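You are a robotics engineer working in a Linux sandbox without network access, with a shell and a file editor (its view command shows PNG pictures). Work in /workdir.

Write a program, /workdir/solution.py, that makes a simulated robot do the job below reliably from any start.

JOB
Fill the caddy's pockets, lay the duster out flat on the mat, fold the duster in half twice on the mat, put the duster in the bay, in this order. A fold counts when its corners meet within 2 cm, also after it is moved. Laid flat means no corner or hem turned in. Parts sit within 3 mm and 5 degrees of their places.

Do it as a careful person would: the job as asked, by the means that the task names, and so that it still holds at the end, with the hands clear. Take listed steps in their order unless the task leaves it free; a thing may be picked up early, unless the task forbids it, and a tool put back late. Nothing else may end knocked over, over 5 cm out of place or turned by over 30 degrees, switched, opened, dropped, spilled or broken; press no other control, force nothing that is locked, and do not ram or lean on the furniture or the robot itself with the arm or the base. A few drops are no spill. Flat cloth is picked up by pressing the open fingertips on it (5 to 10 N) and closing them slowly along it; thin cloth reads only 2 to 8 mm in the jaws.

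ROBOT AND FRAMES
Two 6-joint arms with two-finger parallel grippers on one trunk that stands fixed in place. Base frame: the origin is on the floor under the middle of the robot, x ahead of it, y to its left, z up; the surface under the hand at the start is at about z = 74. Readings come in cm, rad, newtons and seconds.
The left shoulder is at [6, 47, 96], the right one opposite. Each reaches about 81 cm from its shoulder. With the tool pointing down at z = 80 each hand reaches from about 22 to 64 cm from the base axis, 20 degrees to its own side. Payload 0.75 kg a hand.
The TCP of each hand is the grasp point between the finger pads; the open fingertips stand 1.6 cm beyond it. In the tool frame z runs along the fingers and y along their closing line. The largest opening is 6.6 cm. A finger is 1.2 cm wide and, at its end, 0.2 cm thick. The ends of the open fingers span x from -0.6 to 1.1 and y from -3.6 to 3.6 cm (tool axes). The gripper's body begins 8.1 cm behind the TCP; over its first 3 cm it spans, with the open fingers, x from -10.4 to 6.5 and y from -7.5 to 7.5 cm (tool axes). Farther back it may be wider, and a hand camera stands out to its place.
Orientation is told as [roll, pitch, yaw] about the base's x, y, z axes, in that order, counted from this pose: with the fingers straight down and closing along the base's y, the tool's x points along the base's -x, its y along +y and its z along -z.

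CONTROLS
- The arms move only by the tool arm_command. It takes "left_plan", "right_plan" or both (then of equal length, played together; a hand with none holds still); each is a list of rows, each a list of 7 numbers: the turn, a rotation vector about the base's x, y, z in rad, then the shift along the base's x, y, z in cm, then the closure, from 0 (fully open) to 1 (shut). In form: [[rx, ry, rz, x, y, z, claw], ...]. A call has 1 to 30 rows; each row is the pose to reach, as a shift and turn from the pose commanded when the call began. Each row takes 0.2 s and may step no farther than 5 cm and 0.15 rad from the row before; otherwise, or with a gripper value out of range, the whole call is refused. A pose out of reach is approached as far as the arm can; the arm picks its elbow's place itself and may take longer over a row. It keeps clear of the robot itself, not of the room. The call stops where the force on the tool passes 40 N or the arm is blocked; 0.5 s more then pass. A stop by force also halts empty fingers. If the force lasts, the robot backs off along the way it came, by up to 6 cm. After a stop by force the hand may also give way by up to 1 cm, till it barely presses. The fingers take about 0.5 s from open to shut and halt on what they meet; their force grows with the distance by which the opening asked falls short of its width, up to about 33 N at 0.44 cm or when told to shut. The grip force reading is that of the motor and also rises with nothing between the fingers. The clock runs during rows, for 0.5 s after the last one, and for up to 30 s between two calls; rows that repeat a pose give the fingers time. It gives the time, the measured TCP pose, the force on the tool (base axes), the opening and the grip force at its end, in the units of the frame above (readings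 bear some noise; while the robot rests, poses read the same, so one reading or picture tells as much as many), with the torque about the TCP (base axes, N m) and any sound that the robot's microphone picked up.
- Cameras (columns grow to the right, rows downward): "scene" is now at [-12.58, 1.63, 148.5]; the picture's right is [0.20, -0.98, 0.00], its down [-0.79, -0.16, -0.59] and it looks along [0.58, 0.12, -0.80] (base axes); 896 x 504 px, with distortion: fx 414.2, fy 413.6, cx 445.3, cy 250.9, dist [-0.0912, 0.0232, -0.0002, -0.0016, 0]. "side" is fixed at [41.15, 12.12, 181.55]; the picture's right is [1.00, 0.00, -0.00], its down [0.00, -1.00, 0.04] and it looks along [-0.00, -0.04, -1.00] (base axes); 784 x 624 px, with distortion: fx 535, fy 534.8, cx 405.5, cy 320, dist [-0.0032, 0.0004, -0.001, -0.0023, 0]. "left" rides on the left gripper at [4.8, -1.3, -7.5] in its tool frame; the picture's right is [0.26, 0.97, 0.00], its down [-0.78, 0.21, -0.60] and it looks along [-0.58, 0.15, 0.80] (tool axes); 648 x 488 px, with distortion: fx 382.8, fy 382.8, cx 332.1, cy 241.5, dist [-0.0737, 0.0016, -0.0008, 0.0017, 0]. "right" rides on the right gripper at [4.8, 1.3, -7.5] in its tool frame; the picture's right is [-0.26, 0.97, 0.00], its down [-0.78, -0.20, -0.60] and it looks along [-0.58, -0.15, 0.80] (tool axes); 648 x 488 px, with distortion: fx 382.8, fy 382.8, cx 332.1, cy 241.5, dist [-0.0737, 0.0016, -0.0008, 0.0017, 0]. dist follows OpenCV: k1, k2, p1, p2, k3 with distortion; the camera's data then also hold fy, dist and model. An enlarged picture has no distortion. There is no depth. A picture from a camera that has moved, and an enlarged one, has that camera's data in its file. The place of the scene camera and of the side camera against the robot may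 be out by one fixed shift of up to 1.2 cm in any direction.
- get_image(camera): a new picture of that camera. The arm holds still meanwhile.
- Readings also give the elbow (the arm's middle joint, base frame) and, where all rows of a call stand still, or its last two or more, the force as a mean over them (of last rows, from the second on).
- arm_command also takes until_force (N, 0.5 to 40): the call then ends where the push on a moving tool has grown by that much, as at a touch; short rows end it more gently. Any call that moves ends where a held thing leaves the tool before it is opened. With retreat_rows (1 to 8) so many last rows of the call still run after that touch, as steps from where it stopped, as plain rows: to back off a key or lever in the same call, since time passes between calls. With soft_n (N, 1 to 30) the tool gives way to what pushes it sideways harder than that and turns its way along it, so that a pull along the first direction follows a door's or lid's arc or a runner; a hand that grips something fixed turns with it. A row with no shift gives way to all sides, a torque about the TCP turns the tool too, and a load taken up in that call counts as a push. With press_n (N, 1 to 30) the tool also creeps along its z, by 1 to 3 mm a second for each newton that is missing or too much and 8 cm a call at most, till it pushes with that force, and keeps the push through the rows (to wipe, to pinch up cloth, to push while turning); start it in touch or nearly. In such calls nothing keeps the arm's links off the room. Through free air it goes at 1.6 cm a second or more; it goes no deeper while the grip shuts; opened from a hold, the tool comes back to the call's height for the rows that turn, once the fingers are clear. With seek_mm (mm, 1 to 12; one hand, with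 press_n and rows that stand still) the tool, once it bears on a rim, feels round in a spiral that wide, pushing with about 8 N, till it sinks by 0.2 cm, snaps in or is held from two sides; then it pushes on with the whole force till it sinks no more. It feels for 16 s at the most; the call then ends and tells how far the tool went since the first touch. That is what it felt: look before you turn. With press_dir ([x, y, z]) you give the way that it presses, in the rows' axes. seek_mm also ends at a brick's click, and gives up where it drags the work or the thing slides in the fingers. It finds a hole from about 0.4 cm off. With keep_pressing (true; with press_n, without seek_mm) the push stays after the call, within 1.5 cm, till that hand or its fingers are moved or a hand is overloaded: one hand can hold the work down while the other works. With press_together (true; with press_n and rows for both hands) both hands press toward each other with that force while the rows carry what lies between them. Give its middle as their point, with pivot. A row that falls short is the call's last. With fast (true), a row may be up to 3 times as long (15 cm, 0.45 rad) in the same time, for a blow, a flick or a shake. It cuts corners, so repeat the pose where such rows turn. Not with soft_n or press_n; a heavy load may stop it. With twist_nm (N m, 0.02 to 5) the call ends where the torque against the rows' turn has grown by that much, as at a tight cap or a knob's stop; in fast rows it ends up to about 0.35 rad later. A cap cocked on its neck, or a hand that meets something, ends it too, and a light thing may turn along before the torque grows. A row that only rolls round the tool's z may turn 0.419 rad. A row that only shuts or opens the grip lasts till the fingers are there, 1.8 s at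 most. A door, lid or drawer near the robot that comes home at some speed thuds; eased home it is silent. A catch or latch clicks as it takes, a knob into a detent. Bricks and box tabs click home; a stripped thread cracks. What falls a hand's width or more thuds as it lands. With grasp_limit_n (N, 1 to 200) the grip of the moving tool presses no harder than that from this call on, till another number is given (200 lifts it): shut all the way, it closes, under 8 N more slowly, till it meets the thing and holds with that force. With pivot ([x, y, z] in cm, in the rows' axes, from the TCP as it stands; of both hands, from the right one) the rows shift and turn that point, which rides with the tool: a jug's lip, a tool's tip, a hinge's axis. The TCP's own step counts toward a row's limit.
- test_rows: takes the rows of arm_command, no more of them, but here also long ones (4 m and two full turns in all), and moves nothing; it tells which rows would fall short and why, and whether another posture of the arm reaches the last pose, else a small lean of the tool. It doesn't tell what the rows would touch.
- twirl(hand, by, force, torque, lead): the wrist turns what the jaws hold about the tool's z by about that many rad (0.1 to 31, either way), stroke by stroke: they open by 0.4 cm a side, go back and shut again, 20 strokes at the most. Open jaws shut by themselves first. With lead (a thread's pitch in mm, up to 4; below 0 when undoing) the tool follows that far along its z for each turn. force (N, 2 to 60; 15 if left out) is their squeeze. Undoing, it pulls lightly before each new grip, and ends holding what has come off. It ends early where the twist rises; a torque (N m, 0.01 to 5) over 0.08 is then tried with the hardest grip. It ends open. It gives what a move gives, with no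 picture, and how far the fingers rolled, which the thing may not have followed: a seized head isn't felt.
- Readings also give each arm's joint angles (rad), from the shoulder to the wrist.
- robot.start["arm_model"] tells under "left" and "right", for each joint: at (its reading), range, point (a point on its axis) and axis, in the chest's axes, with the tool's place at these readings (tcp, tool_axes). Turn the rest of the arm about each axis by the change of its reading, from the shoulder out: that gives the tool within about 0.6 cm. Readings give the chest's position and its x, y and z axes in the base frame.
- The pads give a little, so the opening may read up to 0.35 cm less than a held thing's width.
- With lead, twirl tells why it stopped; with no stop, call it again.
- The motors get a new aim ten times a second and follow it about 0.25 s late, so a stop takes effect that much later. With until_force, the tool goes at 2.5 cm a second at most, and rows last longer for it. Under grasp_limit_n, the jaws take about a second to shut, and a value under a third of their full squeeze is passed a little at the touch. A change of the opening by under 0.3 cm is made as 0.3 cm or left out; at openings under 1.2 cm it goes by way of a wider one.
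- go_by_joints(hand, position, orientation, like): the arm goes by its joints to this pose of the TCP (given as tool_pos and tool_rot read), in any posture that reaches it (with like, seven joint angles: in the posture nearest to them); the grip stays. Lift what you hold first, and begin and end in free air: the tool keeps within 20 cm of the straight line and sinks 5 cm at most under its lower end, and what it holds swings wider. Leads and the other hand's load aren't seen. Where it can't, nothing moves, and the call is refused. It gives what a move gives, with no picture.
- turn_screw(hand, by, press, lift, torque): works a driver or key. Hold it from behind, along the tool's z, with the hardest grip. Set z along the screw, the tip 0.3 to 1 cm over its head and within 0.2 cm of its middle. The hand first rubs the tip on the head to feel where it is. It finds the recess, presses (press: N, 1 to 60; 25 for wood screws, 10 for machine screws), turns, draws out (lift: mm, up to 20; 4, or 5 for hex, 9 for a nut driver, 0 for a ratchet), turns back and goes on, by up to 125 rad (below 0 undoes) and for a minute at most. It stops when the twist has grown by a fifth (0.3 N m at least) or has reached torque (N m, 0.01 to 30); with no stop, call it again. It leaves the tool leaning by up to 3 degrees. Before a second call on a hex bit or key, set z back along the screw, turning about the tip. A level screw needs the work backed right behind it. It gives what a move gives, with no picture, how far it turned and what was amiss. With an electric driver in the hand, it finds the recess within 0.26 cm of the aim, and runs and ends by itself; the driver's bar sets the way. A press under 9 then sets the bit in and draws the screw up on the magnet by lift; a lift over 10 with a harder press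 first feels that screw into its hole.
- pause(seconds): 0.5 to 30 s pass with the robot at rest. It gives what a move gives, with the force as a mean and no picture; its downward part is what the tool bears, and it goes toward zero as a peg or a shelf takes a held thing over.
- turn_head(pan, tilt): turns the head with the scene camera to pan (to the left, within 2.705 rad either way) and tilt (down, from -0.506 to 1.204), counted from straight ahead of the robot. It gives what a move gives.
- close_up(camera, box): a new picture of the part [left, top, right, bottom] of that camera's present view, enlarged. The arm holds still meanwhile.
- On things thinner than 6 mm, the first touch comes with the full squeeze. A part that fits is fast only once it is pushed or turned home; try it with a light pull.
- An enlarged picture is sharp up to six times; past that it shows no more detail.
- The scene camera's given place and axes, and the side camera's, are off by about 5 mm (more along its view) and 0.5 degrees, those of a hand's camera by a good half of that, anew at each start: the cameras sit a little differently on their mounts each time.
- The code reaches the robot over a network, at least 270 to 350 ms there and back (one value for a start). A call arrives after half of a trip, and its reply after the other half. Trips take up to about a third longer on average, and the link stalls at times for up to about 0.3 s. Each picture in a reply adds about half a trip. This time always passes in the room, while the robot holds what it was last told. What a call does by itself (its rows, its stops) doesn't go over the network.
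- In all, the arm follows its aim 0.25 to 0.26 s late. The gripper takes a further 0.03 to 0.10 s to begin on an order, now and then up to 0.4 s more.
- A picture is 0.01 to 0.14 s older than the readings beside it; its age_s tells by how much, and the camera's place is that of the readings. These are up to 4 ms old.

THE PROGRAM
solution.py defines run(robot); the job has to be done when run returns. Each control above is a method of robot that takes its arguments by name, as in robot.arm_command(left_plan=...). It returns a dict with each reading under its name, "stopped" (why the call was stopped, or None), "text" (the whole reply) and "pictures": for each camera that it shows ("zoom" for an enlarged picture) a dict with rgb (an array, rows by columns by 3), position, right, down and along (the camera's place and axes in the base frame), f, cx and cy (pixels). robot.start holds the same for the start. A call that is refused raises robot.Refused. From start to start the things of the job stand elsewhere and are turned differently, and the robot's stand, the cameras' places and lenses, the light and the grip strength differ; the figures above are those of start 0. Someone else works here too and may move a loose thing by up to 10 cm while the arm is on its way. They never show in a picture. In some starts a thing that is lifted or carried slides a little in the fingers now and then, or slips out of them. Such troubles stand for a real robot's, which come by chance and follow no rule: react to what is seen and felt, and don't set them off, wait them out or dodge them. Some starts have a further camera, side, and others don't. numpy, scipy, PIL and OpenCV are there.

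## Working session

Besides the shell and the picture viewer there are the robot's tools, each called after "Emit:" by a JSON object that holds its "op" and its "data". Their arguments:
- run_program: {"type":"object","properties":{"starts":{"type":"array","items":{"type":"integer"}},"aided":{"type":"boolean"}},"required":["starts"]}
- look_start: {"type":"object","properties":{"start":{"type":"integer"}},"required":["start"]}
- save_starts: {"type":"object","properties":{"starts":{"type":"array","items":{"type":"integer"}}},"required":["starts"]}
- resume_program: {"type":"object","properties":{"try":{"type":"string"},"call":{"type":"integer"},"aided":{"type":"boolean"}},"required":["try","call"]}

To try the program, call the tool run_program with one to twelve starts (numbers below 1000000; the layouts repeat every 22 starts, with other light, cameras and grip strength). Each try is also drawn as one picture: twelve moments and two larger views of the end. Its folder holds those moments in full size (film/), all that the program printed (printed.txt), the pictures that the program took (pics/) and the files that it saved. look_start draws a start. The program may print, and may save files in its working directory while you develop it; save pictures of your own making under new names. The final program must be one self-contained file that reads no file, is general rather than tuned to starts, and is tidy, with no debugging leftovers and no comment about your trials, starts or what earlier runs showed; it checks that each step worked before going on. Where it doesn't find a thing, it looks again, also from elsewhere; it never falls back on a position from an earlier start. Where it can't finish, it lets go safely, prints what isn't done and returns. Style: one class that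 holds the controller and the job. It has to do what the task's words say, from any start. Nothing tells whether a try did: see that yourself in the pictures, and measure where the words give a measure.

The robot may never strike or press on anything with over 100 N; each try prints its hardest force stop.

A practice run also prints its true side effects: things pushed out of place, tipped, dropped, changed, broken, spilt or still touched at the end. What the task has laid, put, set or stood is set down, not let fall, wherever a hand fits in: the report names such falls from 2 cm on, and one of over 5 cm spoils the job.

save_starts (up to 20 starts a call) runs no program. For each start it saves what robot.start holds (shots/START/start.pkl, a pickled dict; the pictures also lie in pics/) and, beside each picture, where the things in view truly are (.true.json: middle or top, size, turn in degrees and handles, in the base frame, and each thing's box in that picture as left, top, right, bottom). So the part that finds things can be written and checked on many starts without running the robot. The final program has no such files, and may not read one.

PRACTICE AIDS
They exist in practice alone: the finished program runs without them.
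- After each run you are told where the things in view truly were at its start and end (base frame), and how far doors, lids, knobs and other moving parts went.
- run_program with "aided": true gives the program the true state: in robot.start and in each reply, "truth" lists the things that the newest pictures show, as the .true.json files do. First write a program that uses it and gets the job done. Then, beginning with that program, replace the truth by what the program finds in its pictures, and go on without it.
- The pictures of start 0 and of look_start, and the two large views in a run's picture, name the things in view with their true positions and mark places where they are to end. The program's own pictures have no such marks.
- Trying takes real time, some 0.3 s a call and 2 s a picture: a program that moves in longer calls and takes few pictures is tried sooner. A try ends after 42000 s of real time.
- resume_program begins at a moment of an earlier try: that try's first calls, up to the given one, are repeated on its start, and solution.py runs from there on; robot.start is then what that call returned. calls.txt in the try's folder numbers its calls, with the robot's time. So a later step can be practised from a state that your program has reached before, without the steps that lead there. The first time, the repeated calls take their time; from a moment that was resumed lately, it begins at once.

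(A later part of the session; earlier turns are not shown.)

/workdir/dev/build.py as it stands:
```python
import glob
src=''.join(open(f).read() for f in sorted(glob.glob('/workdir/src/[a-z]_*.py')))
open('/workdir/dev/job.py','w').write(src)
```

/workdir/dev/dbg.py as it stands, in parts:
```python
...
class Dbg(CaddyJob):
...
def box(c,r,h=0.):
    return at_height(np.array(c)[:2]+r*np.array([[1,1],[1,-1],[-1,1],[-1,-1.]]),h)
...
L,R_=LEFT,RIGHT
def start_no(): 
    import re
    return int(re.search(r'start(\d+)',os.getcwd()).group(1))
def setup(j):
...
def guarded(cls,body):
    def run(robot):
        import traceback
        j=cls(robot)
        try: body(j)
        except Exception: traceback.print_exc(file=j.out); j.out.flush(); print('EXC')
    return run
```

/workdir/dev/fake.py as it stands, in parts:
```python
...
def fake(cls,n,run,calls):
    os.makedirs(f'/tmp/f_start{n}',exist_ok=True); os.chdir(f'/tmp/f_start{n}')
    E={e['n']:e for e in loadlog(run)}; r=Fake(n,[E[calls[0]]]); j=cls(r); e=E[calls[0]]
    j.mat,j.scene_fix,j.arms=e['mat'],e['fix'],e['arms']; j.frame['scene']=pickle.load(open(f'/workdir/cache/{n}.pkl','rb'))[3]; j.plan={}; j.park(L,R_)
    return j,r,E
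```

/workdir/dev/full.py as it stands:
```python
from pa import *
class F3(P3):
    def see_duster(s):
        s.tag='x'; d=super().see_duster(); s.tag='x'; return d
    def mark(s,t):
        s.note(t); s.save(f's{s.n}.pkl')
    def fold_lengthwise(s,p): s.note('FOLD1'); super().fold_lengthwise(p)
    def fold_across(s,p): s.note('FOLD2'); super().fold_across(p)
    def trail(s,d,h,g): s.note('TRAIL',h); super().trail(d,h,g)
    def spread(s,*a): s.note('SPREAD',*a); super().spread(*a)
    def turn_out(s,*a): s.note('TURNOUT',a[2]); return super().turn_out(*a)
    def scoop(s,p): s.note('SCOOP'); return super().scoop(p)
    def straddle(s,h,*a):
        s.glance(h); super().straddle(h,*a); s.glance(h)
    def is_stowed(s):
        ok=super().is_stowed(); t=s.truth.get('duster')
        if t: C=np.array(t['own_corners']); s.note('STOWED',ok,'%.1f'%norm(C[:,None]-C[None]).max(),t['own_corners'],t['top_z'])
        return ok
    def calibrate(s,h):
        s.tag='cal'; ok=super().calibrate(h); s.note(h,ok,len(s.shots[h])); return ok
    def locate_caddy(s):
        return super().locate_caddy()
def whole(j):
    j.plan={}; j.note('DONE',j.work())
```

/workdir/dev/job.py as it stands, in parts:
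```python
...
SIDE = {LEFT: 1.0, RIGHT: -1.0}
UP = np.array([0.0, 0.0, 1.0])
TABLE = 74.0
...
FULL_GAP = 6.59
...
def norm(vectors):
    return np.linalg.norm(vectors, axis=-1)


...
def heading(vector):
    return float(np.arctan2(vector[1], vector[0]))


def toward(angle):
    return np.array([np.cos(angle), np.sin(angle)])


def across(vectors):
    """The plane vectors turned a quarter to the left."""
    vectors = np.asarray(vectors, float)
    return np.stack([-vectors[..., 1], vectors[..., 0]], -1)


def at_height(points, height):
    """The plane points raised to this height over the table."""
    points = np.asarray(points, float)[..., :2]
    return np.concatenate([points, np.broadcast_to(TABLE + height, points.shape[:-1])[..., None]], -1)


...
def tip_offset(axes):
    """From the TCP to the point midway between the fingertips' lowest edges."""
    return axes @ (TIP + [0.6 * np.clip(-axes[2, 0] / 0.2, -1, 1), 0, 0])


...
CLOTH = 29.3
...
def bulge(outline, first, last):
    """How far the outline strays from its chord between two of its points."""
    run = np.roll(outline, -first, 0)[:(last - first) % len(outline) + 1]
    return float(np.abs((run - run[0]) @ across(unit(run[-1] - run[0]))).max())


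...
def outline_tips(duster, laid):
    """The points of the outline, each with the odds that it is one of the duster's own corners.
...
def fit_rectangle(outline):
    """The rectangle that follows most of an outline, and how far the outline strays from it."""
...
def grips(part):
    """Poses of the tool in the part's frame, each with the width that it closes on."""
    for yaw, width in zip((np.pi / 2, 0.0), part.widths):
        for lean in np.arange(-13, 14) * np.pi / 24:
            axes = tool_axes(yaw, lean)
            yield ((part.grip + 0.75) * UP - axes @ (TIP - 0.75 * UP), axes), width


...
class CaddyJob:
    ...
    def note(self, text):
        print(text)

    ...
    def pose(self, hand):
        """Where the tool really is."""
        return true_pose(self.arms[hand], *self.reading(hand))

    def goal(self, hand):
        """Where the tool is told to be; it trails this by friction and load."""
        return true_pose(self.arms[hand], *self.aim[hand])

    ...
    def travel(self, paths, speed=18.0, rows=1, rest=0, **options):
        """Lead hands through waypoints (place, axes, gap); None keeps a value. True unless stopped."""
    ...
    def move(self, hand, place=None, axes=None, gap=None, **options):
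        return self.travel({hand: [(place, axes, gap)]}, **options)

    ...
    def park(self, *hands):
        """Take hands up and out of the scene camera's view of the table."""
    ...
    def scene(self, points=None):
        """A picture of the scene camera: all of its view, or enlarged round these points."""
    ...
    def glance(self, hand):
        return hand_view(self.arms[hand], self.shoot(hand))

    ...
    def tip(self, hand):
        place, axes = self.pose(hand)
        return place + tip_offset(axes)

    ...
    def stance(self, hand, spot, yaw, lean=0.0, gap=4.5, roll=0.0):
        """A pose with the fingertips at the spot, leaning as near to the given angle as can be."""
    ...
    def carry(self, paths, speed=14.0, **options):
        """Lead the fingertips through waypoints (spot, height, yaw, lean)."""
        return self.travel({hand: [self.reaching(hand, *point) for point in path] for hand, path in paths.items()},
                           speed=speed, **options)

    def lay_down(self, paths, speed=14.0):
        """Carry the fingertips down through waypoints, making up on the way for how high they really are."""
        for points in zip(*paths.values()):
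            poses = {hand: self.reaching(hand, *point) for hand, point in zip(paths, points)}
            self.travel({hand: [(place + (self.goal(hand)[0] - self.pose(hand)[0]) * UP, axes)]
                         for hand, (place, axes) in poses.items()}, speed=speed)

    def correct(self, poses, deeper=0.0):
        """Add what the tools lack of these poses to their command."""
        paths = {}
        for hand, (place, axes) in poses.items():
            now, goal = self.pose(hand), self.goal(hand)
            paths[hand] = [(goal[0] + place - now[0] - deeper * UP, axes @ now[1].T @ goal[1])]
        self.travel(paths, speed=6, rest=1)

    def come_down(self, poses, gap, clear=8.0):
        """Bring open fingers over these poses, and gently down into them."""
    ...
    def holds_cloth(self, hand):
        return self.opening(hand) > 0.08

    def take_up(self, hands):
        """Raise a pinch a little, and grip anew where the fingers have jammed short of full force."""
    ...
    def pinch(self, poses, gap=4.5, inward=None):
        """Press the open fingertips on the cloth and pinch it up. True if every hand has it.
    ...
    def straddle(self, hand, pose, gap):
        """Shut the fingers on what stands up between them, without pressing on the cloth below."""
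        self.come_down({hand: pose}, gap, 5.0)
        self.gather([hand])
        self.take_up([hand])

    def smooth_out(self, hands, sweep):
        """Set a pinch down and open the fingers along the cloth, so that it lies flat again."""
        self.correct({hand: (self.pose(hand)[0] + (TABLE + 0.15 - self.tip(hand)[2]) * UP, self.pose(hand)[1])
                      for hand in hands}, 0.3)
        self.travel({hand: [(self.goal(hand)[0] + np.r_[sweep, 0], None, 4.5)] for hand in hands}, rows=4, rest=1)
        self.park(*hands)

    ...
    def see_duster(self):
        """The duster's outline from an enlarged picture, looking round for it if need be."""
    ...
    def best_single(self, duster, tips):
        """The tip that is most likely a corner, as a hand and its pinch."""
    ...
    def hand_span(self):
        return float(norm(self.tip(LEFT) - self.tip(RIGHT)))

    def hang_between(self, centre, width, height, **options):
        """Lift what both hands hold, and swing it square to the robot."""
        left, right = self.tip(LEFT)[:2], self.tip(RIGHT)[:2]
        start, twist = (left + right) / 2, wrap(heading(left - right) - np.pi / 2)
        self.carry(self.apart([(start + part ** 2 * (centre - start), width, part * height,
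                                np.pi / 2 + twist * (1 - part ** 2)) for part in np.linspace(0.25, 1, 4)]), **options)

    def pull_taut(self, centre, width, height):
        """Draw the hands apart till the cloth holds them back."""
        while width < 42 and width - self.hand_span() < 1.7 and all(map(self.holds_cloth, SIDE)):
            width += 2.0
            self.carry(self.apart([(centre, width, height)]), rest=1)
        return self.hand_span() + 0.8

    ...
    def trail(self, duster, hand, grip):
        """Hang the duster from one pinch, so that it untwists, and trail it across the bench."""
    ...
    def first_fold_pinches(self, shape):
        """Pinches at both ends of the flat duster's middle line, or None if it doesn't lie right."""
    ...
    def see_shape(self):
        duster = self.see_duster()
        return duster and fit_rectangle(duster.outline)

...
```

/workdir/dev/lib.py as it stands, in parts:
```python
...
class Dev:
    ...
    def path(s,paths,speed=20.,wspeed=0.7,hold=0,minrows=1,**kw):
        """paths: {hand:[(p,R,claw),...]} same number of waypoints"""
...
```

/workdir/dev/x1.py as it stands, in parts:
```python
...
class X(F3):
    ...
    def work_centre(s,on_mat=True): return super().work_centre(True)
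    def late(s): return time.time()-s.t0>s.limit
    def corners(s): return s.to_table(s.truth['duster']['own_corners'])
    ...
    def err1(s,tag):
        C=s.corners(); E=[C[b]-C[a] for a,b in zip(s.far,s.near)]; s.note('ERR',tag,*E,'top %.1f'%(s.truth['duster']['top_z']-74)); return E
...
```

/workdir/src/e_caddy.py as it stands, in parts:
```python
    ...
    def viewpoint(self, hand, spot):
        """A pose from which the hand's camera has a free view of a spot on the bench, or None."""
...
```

View /workdir/v/s.png

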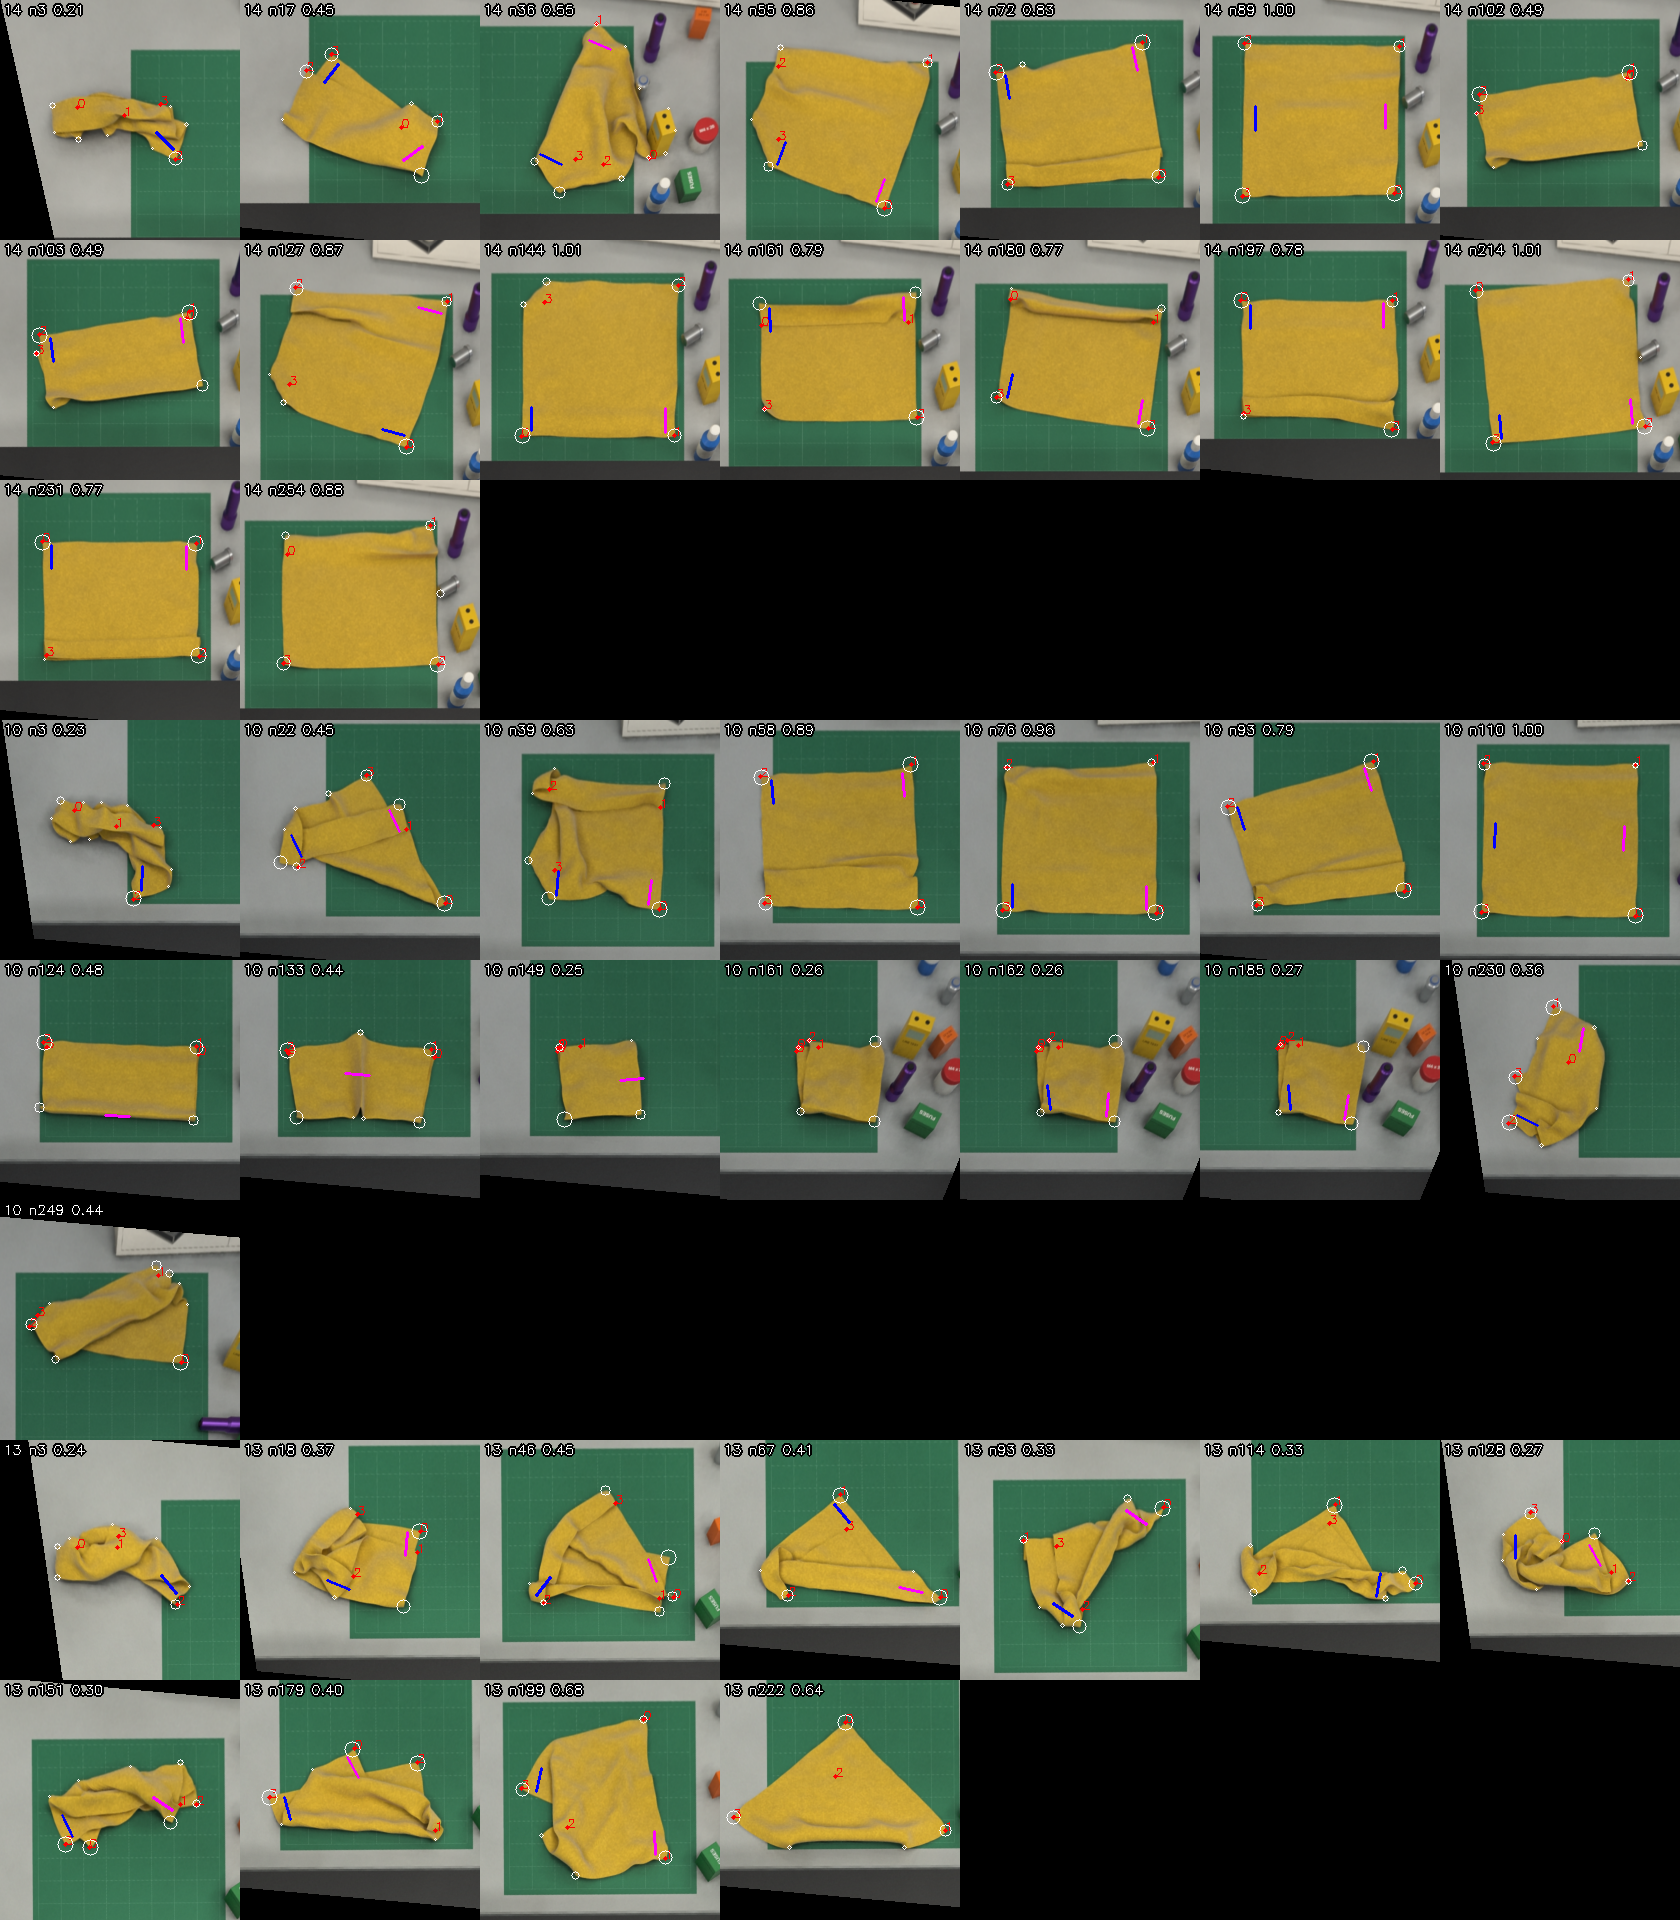

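```bash
cd /workdir && cat > dev/x2.py <<'EOF'
from x1 import *
def hem_between(duster,a,b):
    "exact corners (a,b) and inward normal if the outline runs straight from a to b and squares off at both ends"
    O=duster.outline; n=len(O)
    for p,q,flip in((a,b,1),(b,a,-1)):
        if not 27.5<norm(p.spot-q.spot)<30.6 or bulge(O,p.index,q.index)>1.2: continue
        ends=[]
        for t,d in((p,1),(q,-1)):
            lines=[]
            for run in(O[(t.index+d*np.arange(4,26))%n],O[(t.index-d*np.arange(4,18))%n]):
                c=run.mean(0); u=np.linalg.svd(run-c)[2][0]; lines.append((c,u*np.sign(u@(c-t.spot))))
            (c,u),(e,v)=lines
            if abs(u@v)>.45: break
            k=c+u*np.linalg.solve(np.stack([u,-v],1),e-c)[0]
            if norm(k-t.spot)>.9: break
            ends.append(Bag(corner=k,along=u,inward=d*across(u)))
        else: return ends[::flip]
    return None
class X2(X):
    limit=4300; flat_hands=False
    def apart(s,lines):
        P=super().apart(lines)
        if s.flat_hands: P={h:[(p,z,y+SIDE[h]*np.pi/2,0.) for p,z,y,l in P[h]] for h in P}
        return P
    def best_pair(s,duster,tips,whim):
        b=super().best_pair(duster,tips,whim); s.hem=None
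        if b:
            T=[min(tips,key=lambda t:norm(t.spot-(b.grips[h].pose[0]+tip_offset(b.grips[h].pose[1]))[:2])) for h in SIDE]
            s.hem=hem_between(duster,*T) if min(t.odds for t in T)>.3 else None
        return b
    def open_further(s,duster,shape,stuck):
        tips=outline_tips(duster,s.laid); s.hem=None
        plan=None if s.laid is None or (stuck%4==3 and duster.area<.7*CLOTH**2) else s.best_pair(duster,tips,.1*min(stuck,3))
        if not plan:
            return s.trail(duster,*s.best_single(duster,tips))
        s.v='0'
        if s.hem:
            s.v=s.lands[s.handled['fin']%len(s.lands)]; s.handled['fin']+=1
            C=s.corners(); s.note('  hem',*['%.1f'%norm(C[:,:2]-e.corner).min() for e in s.hem])
        if s.v in 'HJK':
            depth={'H':.8,'J':1.2,'K':.8}[s.v]; poses={}
            for h,e in zip(SIDE,s.hem):
                poses[h]=s.stance(h,at_height(e.corner+2.7*e.along+depth*e.inward,.3),heading(SIDE[h]*across(e.along)),0.,4.2)
            if all(poses.values()):
                s.slides={h:np.r_[2.*e.along,0] for h,e in zip(SIDE,s.hem)}
                s.come_down(poses,4.2); s.gather2(poses,press_n=4,press_dir=[0,0,-1]); s.take_up(poses); s.glance(L); s.glance(R_)
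                if all(map(s.holds_cloth,SIDE)): s.flat_hands=True; s.spread(plan.way,True); s.flat_hands=False
                else: s.note('MISSED'); s.smooth_out(SIDE,[0,0])
                return
            s.v='G'
        if not s.pinch({h:g.pose for h,g in plan.grips.items()},inward=duster.centre): return s.smooth_out(SIDE,[0,0])
        s.spread(plan.way,bool(s.hem))
    def gather2(s,hands,**o):
        paths={}
        for h in hands:
            place,gap=s.goal(h)[0],s.gap[h]; steps=[gap]*4+list(np.arange(gap-.65,1.6,-.65))+[1.3,.55,0.]
            paths[h]=[(place+s.slides[h]*(1-g/gap),None,g) for g in steps]
        s.travel(paths,**o)
    def spread(s,way,on_mat):
        v=s.v; s.note('SPREAD',way,on_mat,v)
        centre,width,way=s.work_centre(),s.hand_span()+.8,np.array([way,0])
        s.hang_between(centre-8*way,width,30.); width=s.pull_taut(centre-8*way,width,30.)
        if v!='0': s.scene(box(centre-6*way,22,16.))
        end=centre+(CLOTH/2-(1.2 if v in 'HJK' else 4.8))*way
        s.carry(s.apart([(end-31*way,width,28.)]),rest=3)
        pts={'G':((16,14),(2.5,3.4),(-.8,1.6)),'K':((17,15),(5,5),(0,1.))}.get(v,((16,14),(4,3.2),(0,1.)))
        s.lay_down(s.apart([(end-b*way,width,h) for b,h in pts]))
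        if v!='0': s.glance(L); s.scene(box(end,19))
        if v=='G':
            s.lay_down(s.apart([(end-.6*way,width,.5)]),5); s.glance(L); s.smooth_out(SIDE,3.6*way)
        elif v=='0': s.smooth_out(SIDE,2.6*way)
        else:
            s.correct({h:(s.pose(h)[0]+(TABLE+.15-s.tip(h)[2])*UP,s.pose(h)[1]) for h in SIDE},.3)
            s.travel({h:[(s.goal(h)[0]+np.r_[(.8 if v=='K' else 0)*way+[0,2.*SIDE[h]],0],None,4.5)] for h in SIDE},rows=4,rest=1)
            if v=='J': s.travel({h:[(s.goal(h)[0]+np.r_[1.5*way+[0,.5*SIDE[h]],0],)] for h in SIDE},speed=6,rest=1)
            s.park(*SIDE)
        s.laid=[end+[0,side*width/2] for side in(1,-1)]
    def release(s,hands,way,kind):
        rise,sweep={'n':(0,0),'h':(1.3,3.5),'l':(0,3.),'s':(.5,1.5)}[kind]; P={}
        for h in hands:
            p=s.goal(h)[0]; P[h]=[(None,None,2.),(p+rise*UP,),(p+np.r_[sweep*way,rise+.5],None,3.),(p+np.r_[1.2*sweep*way,7],)]
        s.travel(P,speed=8); s.park(*hands)
    def fold_lengthwise(s,poses):
        land,rel=s.f1[s.handled['f1']%len(s.f1)]; s.handled['f1']+=1; s.note('FOLD1',land,rel); C0=s.corners()
        o=np.argsort(-C0[:,0]); s.far=sorted(o[:2],key=lambda k:-C0[k,1]); s.near=sorted(o[2:],key=lambda k:-C0[k,1])
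        s.note('  aim',*[(p+tip_offset(R))[:2]-(C0[a,:2]+C0[b,:2])/2 for (p,R),a,b in zip(poses.values(),s.far,s.near)])
        if not s.pinch(poses): s.smooth_out(SIDE,[0,0]); return
        width=s.hand_span()+.8
        end=np.array([np.clip(42,*(s.mat.centre[0]+np.array([-8,8])))-6.,s.work_centre()[1]])
        s.hang_between(end+[19,0],width,15.5,speed=10,rest=3); s.scene(box(end+[17,0],19,6.)); s.err1('hang1')
        pts={'d':((14,11.5),(9,9.5),(2,3),(0,1)),'v':((14,11.5),(8,9.5),(1.5,4.5),(0,3.2),(0,1.))}[land]
        s.lay_down(s.apart([(end+[b,0],width,h) for b,h in pts]),10)
        s.glance(L); s.scene(box(end+[7,0],19)); s.err1('held1')
        s.release(SIDE,np.array([-1.,0]),rel); s.laid=[end+[0,side*width/2] for side in(1,-1)]
    def err2(s,tag):
        C=s.corners(); s.note('ERR',tag,'max %.1f'%norm(C[:,None]-C[None]).max(),'top %.1f'%(s.truth['duster']['top_z']-74),'| top',C[s.far[0]]-C[s.far[1]],'| in-top',C[s.near[0]]-C[s.far[1]],'| in-bot',C[s.near[1]]-C[s.far[1]])
    def fold_across(s,shape):
        land,rel=s.f2[s.handled['f2']%len(s.f2)]; s.handled['f2']+=1; s.note('FOLD2',land,rel)
        hand=L if shape.centre[1]>3 else R_; out=toward(shape.yaw); middle=shape.centre+0.0*across(out)
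        crease=s.stance(hand,at_height(middle-(shape.size[0]/2-.9)*out,.3),shape.yaw,gap=6.5)
        if not(crease and s.pinch({hand:crease},6.5,shape.centre)): s.park(hand); return
        s.travel({hand:[(crease[0]+4*UP,),(crease[0]+.6*UP,),(None,None,2.),(crease[0]+8*UP,)]},speed=7); s.glance(hand); s.park(hand)
        r=s.see_shape(); s.err1('ridge')
        s.straddle(hand,s.stance(hand,at_height(middle,.6),shape.yaw),4.5)
        if not s.holds_cloth(hand): s.park(hand); return
        end=np.array([middle[0],s.mat.centre[1]-(11 if hand==R_ else 9)])
        pts={'a':((21,11.5),(9,10),(2,3.2),(0,1.2)),'b':((20,12.5),(7,8),(1.5,3.2),(0,1.2)),'c':((21,11.5),(8,10),(1,4.5),(0,3.2),(0,1.2))}[land]
        s.carry({hand:[(middle,11.,shape.yaw),(end+[0,24],15.5,0.)]},speed=10,rest=3); s.scene(box(s.tip(hand),14,6.)); s.err2('hang2')
        s.lay_down({hand:[(end+[0,b],h,0.) for b,h in pts[:2]]},10); s.scene(box(s.tip(hand),14,4.)); s.err2('swept')
        s.lay_down({hand:[(end+[0,b],h,0.) for b,h in pts[2:]]},10); s.scene(box(end+[0,6],14)); s.err2('held2')
        s.release([hand],np.array([0,-1.]),rel); s.laid=[end+[side*CLOTH/4,0] for side in(1,-1)]
    def look_corner(s):
        c=s.corners().mean(0)[:2]
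        for h in (L,R_):
            try: pose=s.viewpoint(h,c)
            except Exception: pose=None
            if pose: s.move(h,*pose,FULL_GAP,speed=22,rest=3); s.tag='corner'; s.glance(h); s.park(h); return
    def cycle(s):
        while not s.late():
            duster=s.see_duster(); shape=fit_rectangle(duster.outline); poses=s.first_fold_pinches(shape)
            if not poses:
                s.largest,s.stuck=(duster.area,0) if duster.area>s.largest+20 else (s.largest,s.stuck+1)
                s.open_further(duster,shape,s.stuck); continue
            s.largest=s.stuck=0
            s.fold_lengthwise(poses); shape=s.see_shape(); E=s.err1('fold1')
            if max(map(norm,E))>4: continue
            s.fold_across(shape); shape=s.see_shape(); s.err2('fold2'); s.look_corner()
        s.see_duster()
V={7:('HJ',['dn','vl'],['al','bh']), 9:('JK',['dh','vh'],['bl','ch']), 10:('KH',['vl','dh'],['cl','ah']), 11:('HG',['vh','dn'],['ah','bl']),
   13:('JG',['dn','vs'],['bh','cl']), 14:('KG',['dh','vl'],['ch','al']), 16:('GH',['vl','dh'],['al','bh']), 19:('HK',['vh','ds'],['bl','ch']),
   6:('JH',['ds','vh'],['cl','ah']), 8:('KJ',['dh','vl'],['ah','bl']), 12:('GJ',['vs','dn'],['bh','cl']), 15:('HJK',['vl','dh'],['ch','al'])}
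def main(j):
    j.lands,j.f1,j.f2=V[start_no()]; j.plan={}; j.largest=j.stuck=0
    setup(j); j.cycle()
EOF
grep -n "def viewpoint" -A16 src/e_caddy.py
cat > /tmp/t.py <<'EOF'
import sys; sys.path.insert(0,'/workdir/dev')
from fake import *
from x2 import *
j,r,E=fake(X2,14,'047_start14',[89]); j.lands,j.f1,j.f2='HJKG',['dn','vl'],['al']
for n in (72,144,197,231,127,55):
    r.pics=[E[n]]; j.laid=E[n]['laid']; d=j.see_duster(); j.open_further(d,fit_rectangle(d.outline),0)
r.pics=[E[89]]
d=j.see_duster(); sh=fit_rectangle(d.outline); j.laid=[np.array([30,0.])]*2
j.fold_lengthwise(j.first_fold_pinches(sh)); r.pics=[E[102]]; sh=j.see_shape(); j.err1('f1'); j.fold_across(sh); j.err2('f2'); j.look_corner()
print(open('log.txt').read())
EOF
python3 dev/build.py; python3 /tmp/t.py | cut -c1-170
```

```text
42:    def viewpoint(self, hand, spot):
43-        """A pose from which the hand's camera has a free view of a spot on the bench, or None."""
44-        arm = self.arms[hand]
45-        for lean in sorted(np.arange(-0.6, 0.8, 0.1), key=abs):
46-            axes = tool_axes(heading(spot[:2] - arm.shoulder[:2]), lean)
47-            place = at_height(spot, 2.0) - axes @ (HAND_CAMERA + [-9, 0, 29])
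48-            if place[2] > TABLE + 14 and reaches(arm, place, axes) and self.is_clear(place, axes, FULL_GAP):
49-                return place, axes
50-        return None
51-
52-    def survey(self):
53-        """Find the caddy and the parts, with the hand's camera where the scene camera leaves a doubt."""
54-        view = self.locate_caddy()
55-        if view is None:
56-            return False
57-        hints, self.found = self.found, {}
58-        self.recognise(view, hints)
[2|p1|t4|r0] LOOK 0.83 at [-0.93  1.67] [24.17 29.49] 8 [0.98 1.59 1.31 0.98] 1.31 true 0.82 top 2.0 [25.6, 28.6, 21.7, 28.9, 37.1, 37.3]
[2|p1|t4|r0] pair (np.float64(0.92), np.float64(1.0))
[2|p1|t4|r0]   hem 0.3 0.7
[5|p1|t11|r0]   at l e=[ 0. -0. -0.] lean=-1 F=0.3 r e=[ 0. -0.  0.] lean=16 F=-0.2
[7|p1|t16|r0]   up l [49.9  16.39 77.1 ] o=0.4 g=30 r [53.74 -2.58 78.52] o=0.4 g=30
[9|p3|t16|r0] SPREAD 1.0 True H
[21|p3|t34|r0]   width 43.0
[32|p7|t49|r1] LOOK 1.01 at [ 1.71 -2.32] [29.63 29.47] -1 [2.96 0.11 0.52 0.3 ] 2.03 true 1.0 top 0.8 [29.3, 29.0, 25.9, 26.0, 41.7, 35.8]
[32|p7|t49|r1] pair (np.float64(0.92), np.float64(-1.0))
[32|p7|t49|r1]   hem 0.1 0.3
[35|p7|t56|r1]   at l e=[-0.  0. -0.] lean=-1 F=0.3 r e=[0. 0. 0.] lean=-1 F=-0.2
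[37|p7|t60|r1]   up l [29.67 11.7  77.1 ] o=0.4 g=30 r [29.46 -8.39 77.1 ] o=0.4 g=30
[39|p9|t60|r1] SPREAD -1.0 True J
[51|p9|t78|r1]   width 43.7
[63|p13|t95|r1] LOOK 0.78 at [-2.48 -1.66] [22.58 29.4 ] -1 [0.4  0.59 1.82 0.8 ] 1.82 true 0.78 top 2.4 [29.0, 24.8, 28.3, 22.1, 37.9, 36.1]
[63|p13|t95|r1] pair (np.float64(0.88), np.float64(1.0))
[63|p13|t95|r1]   hem 0.3 0.4
[66|p13|t102|r1]   at l e=[-0.  0. -0.] lean=-1 F=0.3 r e=[0. 0. 0.] lean=-1 F=-0.2
[68|p13|t106|r1]   up l [49.55 11.89 77.1 ] o=0.4 g=30 r [49.37 -7.7  77.1 ] o=0.4 g=30
[70|p15|t106|r1] SPREAD 1.0 True K
[82|p15|t124|r1]   width 43.2
[93|p19|t140|r2] LOOK 0.77 at [-2.25 -1.24] [22.37 29.65] 1 [0.1  0.17 0.26 0.64] 0.50 true 0.75 top 2.0 [29.5, 22.0, 28.8, 22.7, 37.2, 36.3]
[93|p19|t140|r2] pair (np.float64(0.96), np.float64(1.0))
[93|p19|t140|r2]   hem 0.1 0.1
[96|p19|t147|r2]   at l e=[-0. -0.  0.] lean=16 F=0.3 r e=[ 0.  0. -0.] lean=16 F=-0.2
[98|p19|t151|r2]   up l [47.32 15.77 77.1 ] o=0.4 g=30 r [ 47.12 -10.2   77.1 ] o=0.4 g=30
[98|p19|t151|r2] SPREAD 1.0 True G
[107|p19|t165|r2]   width 43.6
[116|p23|t175|r2]   down l [52.75 23.17 74.5 ] o=0.4 r [ 52.74 -20.41  74.5 ] o=0.4
[120|p24|t183|r2] LOOK 0.87 at [5.95 0.05] [26.69 29.28] -16 [3.53 3.82 0.79 2.09] 3.24 true 0.87 top 1.9 [28.9, 29.3, 18.5, 25.5, 37.3, 34.1]
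[120|p24|t183|r3] pair (np.float64(0.78), np.float64(-1.0))
[123|p24|t192|r3]   at l e=[-0. -0. -0.] lean=40 F=0.3 r e=[ 0. -0.  0.] lean=-15 F=-0.2
[125|p24|t196|r3]   up l [33.23 -3.39 77.1 ] o=0.4 g=30 r [ 56.62 -10.36  77.1 ] o=0.4 g=30
[125|p24|t196|r3] SPREAD -1.0 False 0
[135|p24|t212|r3]   width 44.0
[139|p24|t221|r3]   down l [33.66 23.39 75.  ] o=0.4 r [ 33.64 -20.63  75.  ] o=0.4
[143|p25|t229|r3] LOOK 0.85 at [7.13 1.26] [25.85 29.23] -19 [3.23 5.21 0.27 3.45] 3.21 true 0.83 top 2.1 [29.1, 28.5, 13.9, 24.3, 34.0, 32.0]
[143|p25|t229|r3] pair (np.float64(0.78), np.float64(-1.0))
[146|p25|t237|r3]   at l e=[-0.  0.  0.] lean=40 F=0.3 r e=[ 0. -0. -0.] lean=30 F=-0.2
[148|p25|t241|r3]   up l [42.03 15.36 77.1 ] o=0.4 g=30 r [34.93 -3.66 77.1 ] o=0.4 g=30
[148|p25|t241|r3] SPREAD -1.0 False 0
[160|p25|t259|r3]   width 43.9
[164|p25|t268|r3]   down l [33.66 23.34 75.  ] o=0.4 r [ 33.64 -20.58  75.  ] o=0.4
[168|p26|t276|r3] LOOK 1.00 at [ 2.08 -2.32] [28.99 29.73] -1 [0.21 0.25 0.9  0.18] 0.59 true 1.0 top 1.4 [28.2, 29.7, 29.3, 29.2, 40.7, 41.7]
[168|p26|t276|r3] FOLD1 d n
[168|p26|t276|r3]   aim [ 0.06 -2.27] [-0.33  2.29]
[171|p26|t283|r3]   at l e=[-0. -0.  0.] lean=16 F=0.3 r e=[ 0. -0. -0.] lean=16 F=-0.2
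[173|p26|t287|r4]   up l [43.64 13.91 77.1 ] o=0.4 g=30 r [ 43.23 -10.98  77.1 ] o=0.4 g=30
[175|p27|t291|r4] ERR hang1 [-29.3    0.48   0.  ] [-28.2    0.98   0.  ] top 1.4
[181|p29|t297|r4] ERR held1 [-29.3    0.48   0.  ] [-28.2    0.98   0.  ] top 1.4
[184|p30|t304|r4] LOOK 0.49 at [-1.12  0.72] [14.28 29.72] 8 [0.47 0.66 0.27 0.27] 1.10 true 0.51 top 2.6 [1.2, 29.2, 3.5, 29.5, 28.5, 30.4]
[184|p30|t304|r4] ERR f1 [-3.5  0.5  0. ] [-1.   0.6 -0.4] top 2.6
[184|p30|t304|r4] FOLD2 a l
[187|p30|t312|r4]   at l e=[-0.  0. -0.] lean=-1 F=0.3
[189|p30|t317|r4]   up l [34.05  3.56 77.1 ] o=0.4 g=30
[193|p32|t324|r4] LOOK 0.49 at [-1.12  0.72] [14.28 29.72] 8 [0.47 0.66 0.27 0.27] 1.10 true 0.51 top 2.6 [1.2, 29.2, 3.5, 29.5, 28.5, 30.4]
[193|p32|t324|r4] ERR ridge [-3.5  0.5  0. ] [-1.   0.6 -0.4] top 2.6
[197|p33|t331|r4]   at l e=[-0.  0. -0.] lean=-1 F=0.3
[199|p33|t335|r4]   up l [40.23  4.45 77.4 ] o=0.4 g=30
[202|p35|t339|r4] ERR hang2 max 30.4 top 2.6 | top [-4.12 28.9  -0.4 ] | in-top [-7.62 29.39 -0.4 ] | in-bot [-1.   0.6 -0.4]
[205|p36|t343|r4] ERR swept max 30.4 top 2.6 | top [-4.12 28.9  -0.4 ] | in-top [-7.62 29.39 -0.4 ] | in-bot [-1.   0.6 -0.4]
[208|p37|t346|r4] ERR held2 max 30.4 top 2.6 | top [-4.12 28.9  -0.4 ] | in-top [-7.62 29.39 -0.4 ] | in-bot [-1.   0.6 -0.4]
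[210|p37|t353|r4] ERR f2 max 30.4 top 2.6 | top [-4.12 28.9  -0.4 ] | in-top [-7.62 29.39 -0.4 ] | in-bot [-1.   0.6 -0.4]
```

```bash
cd /workdir && cat > solution.py <<'EOF'
import sys; sys.path.insert(0,'/workdir/dev')
from x2 import *
run=guarded(X2,main)
EOF
```

```text
(no output)
```

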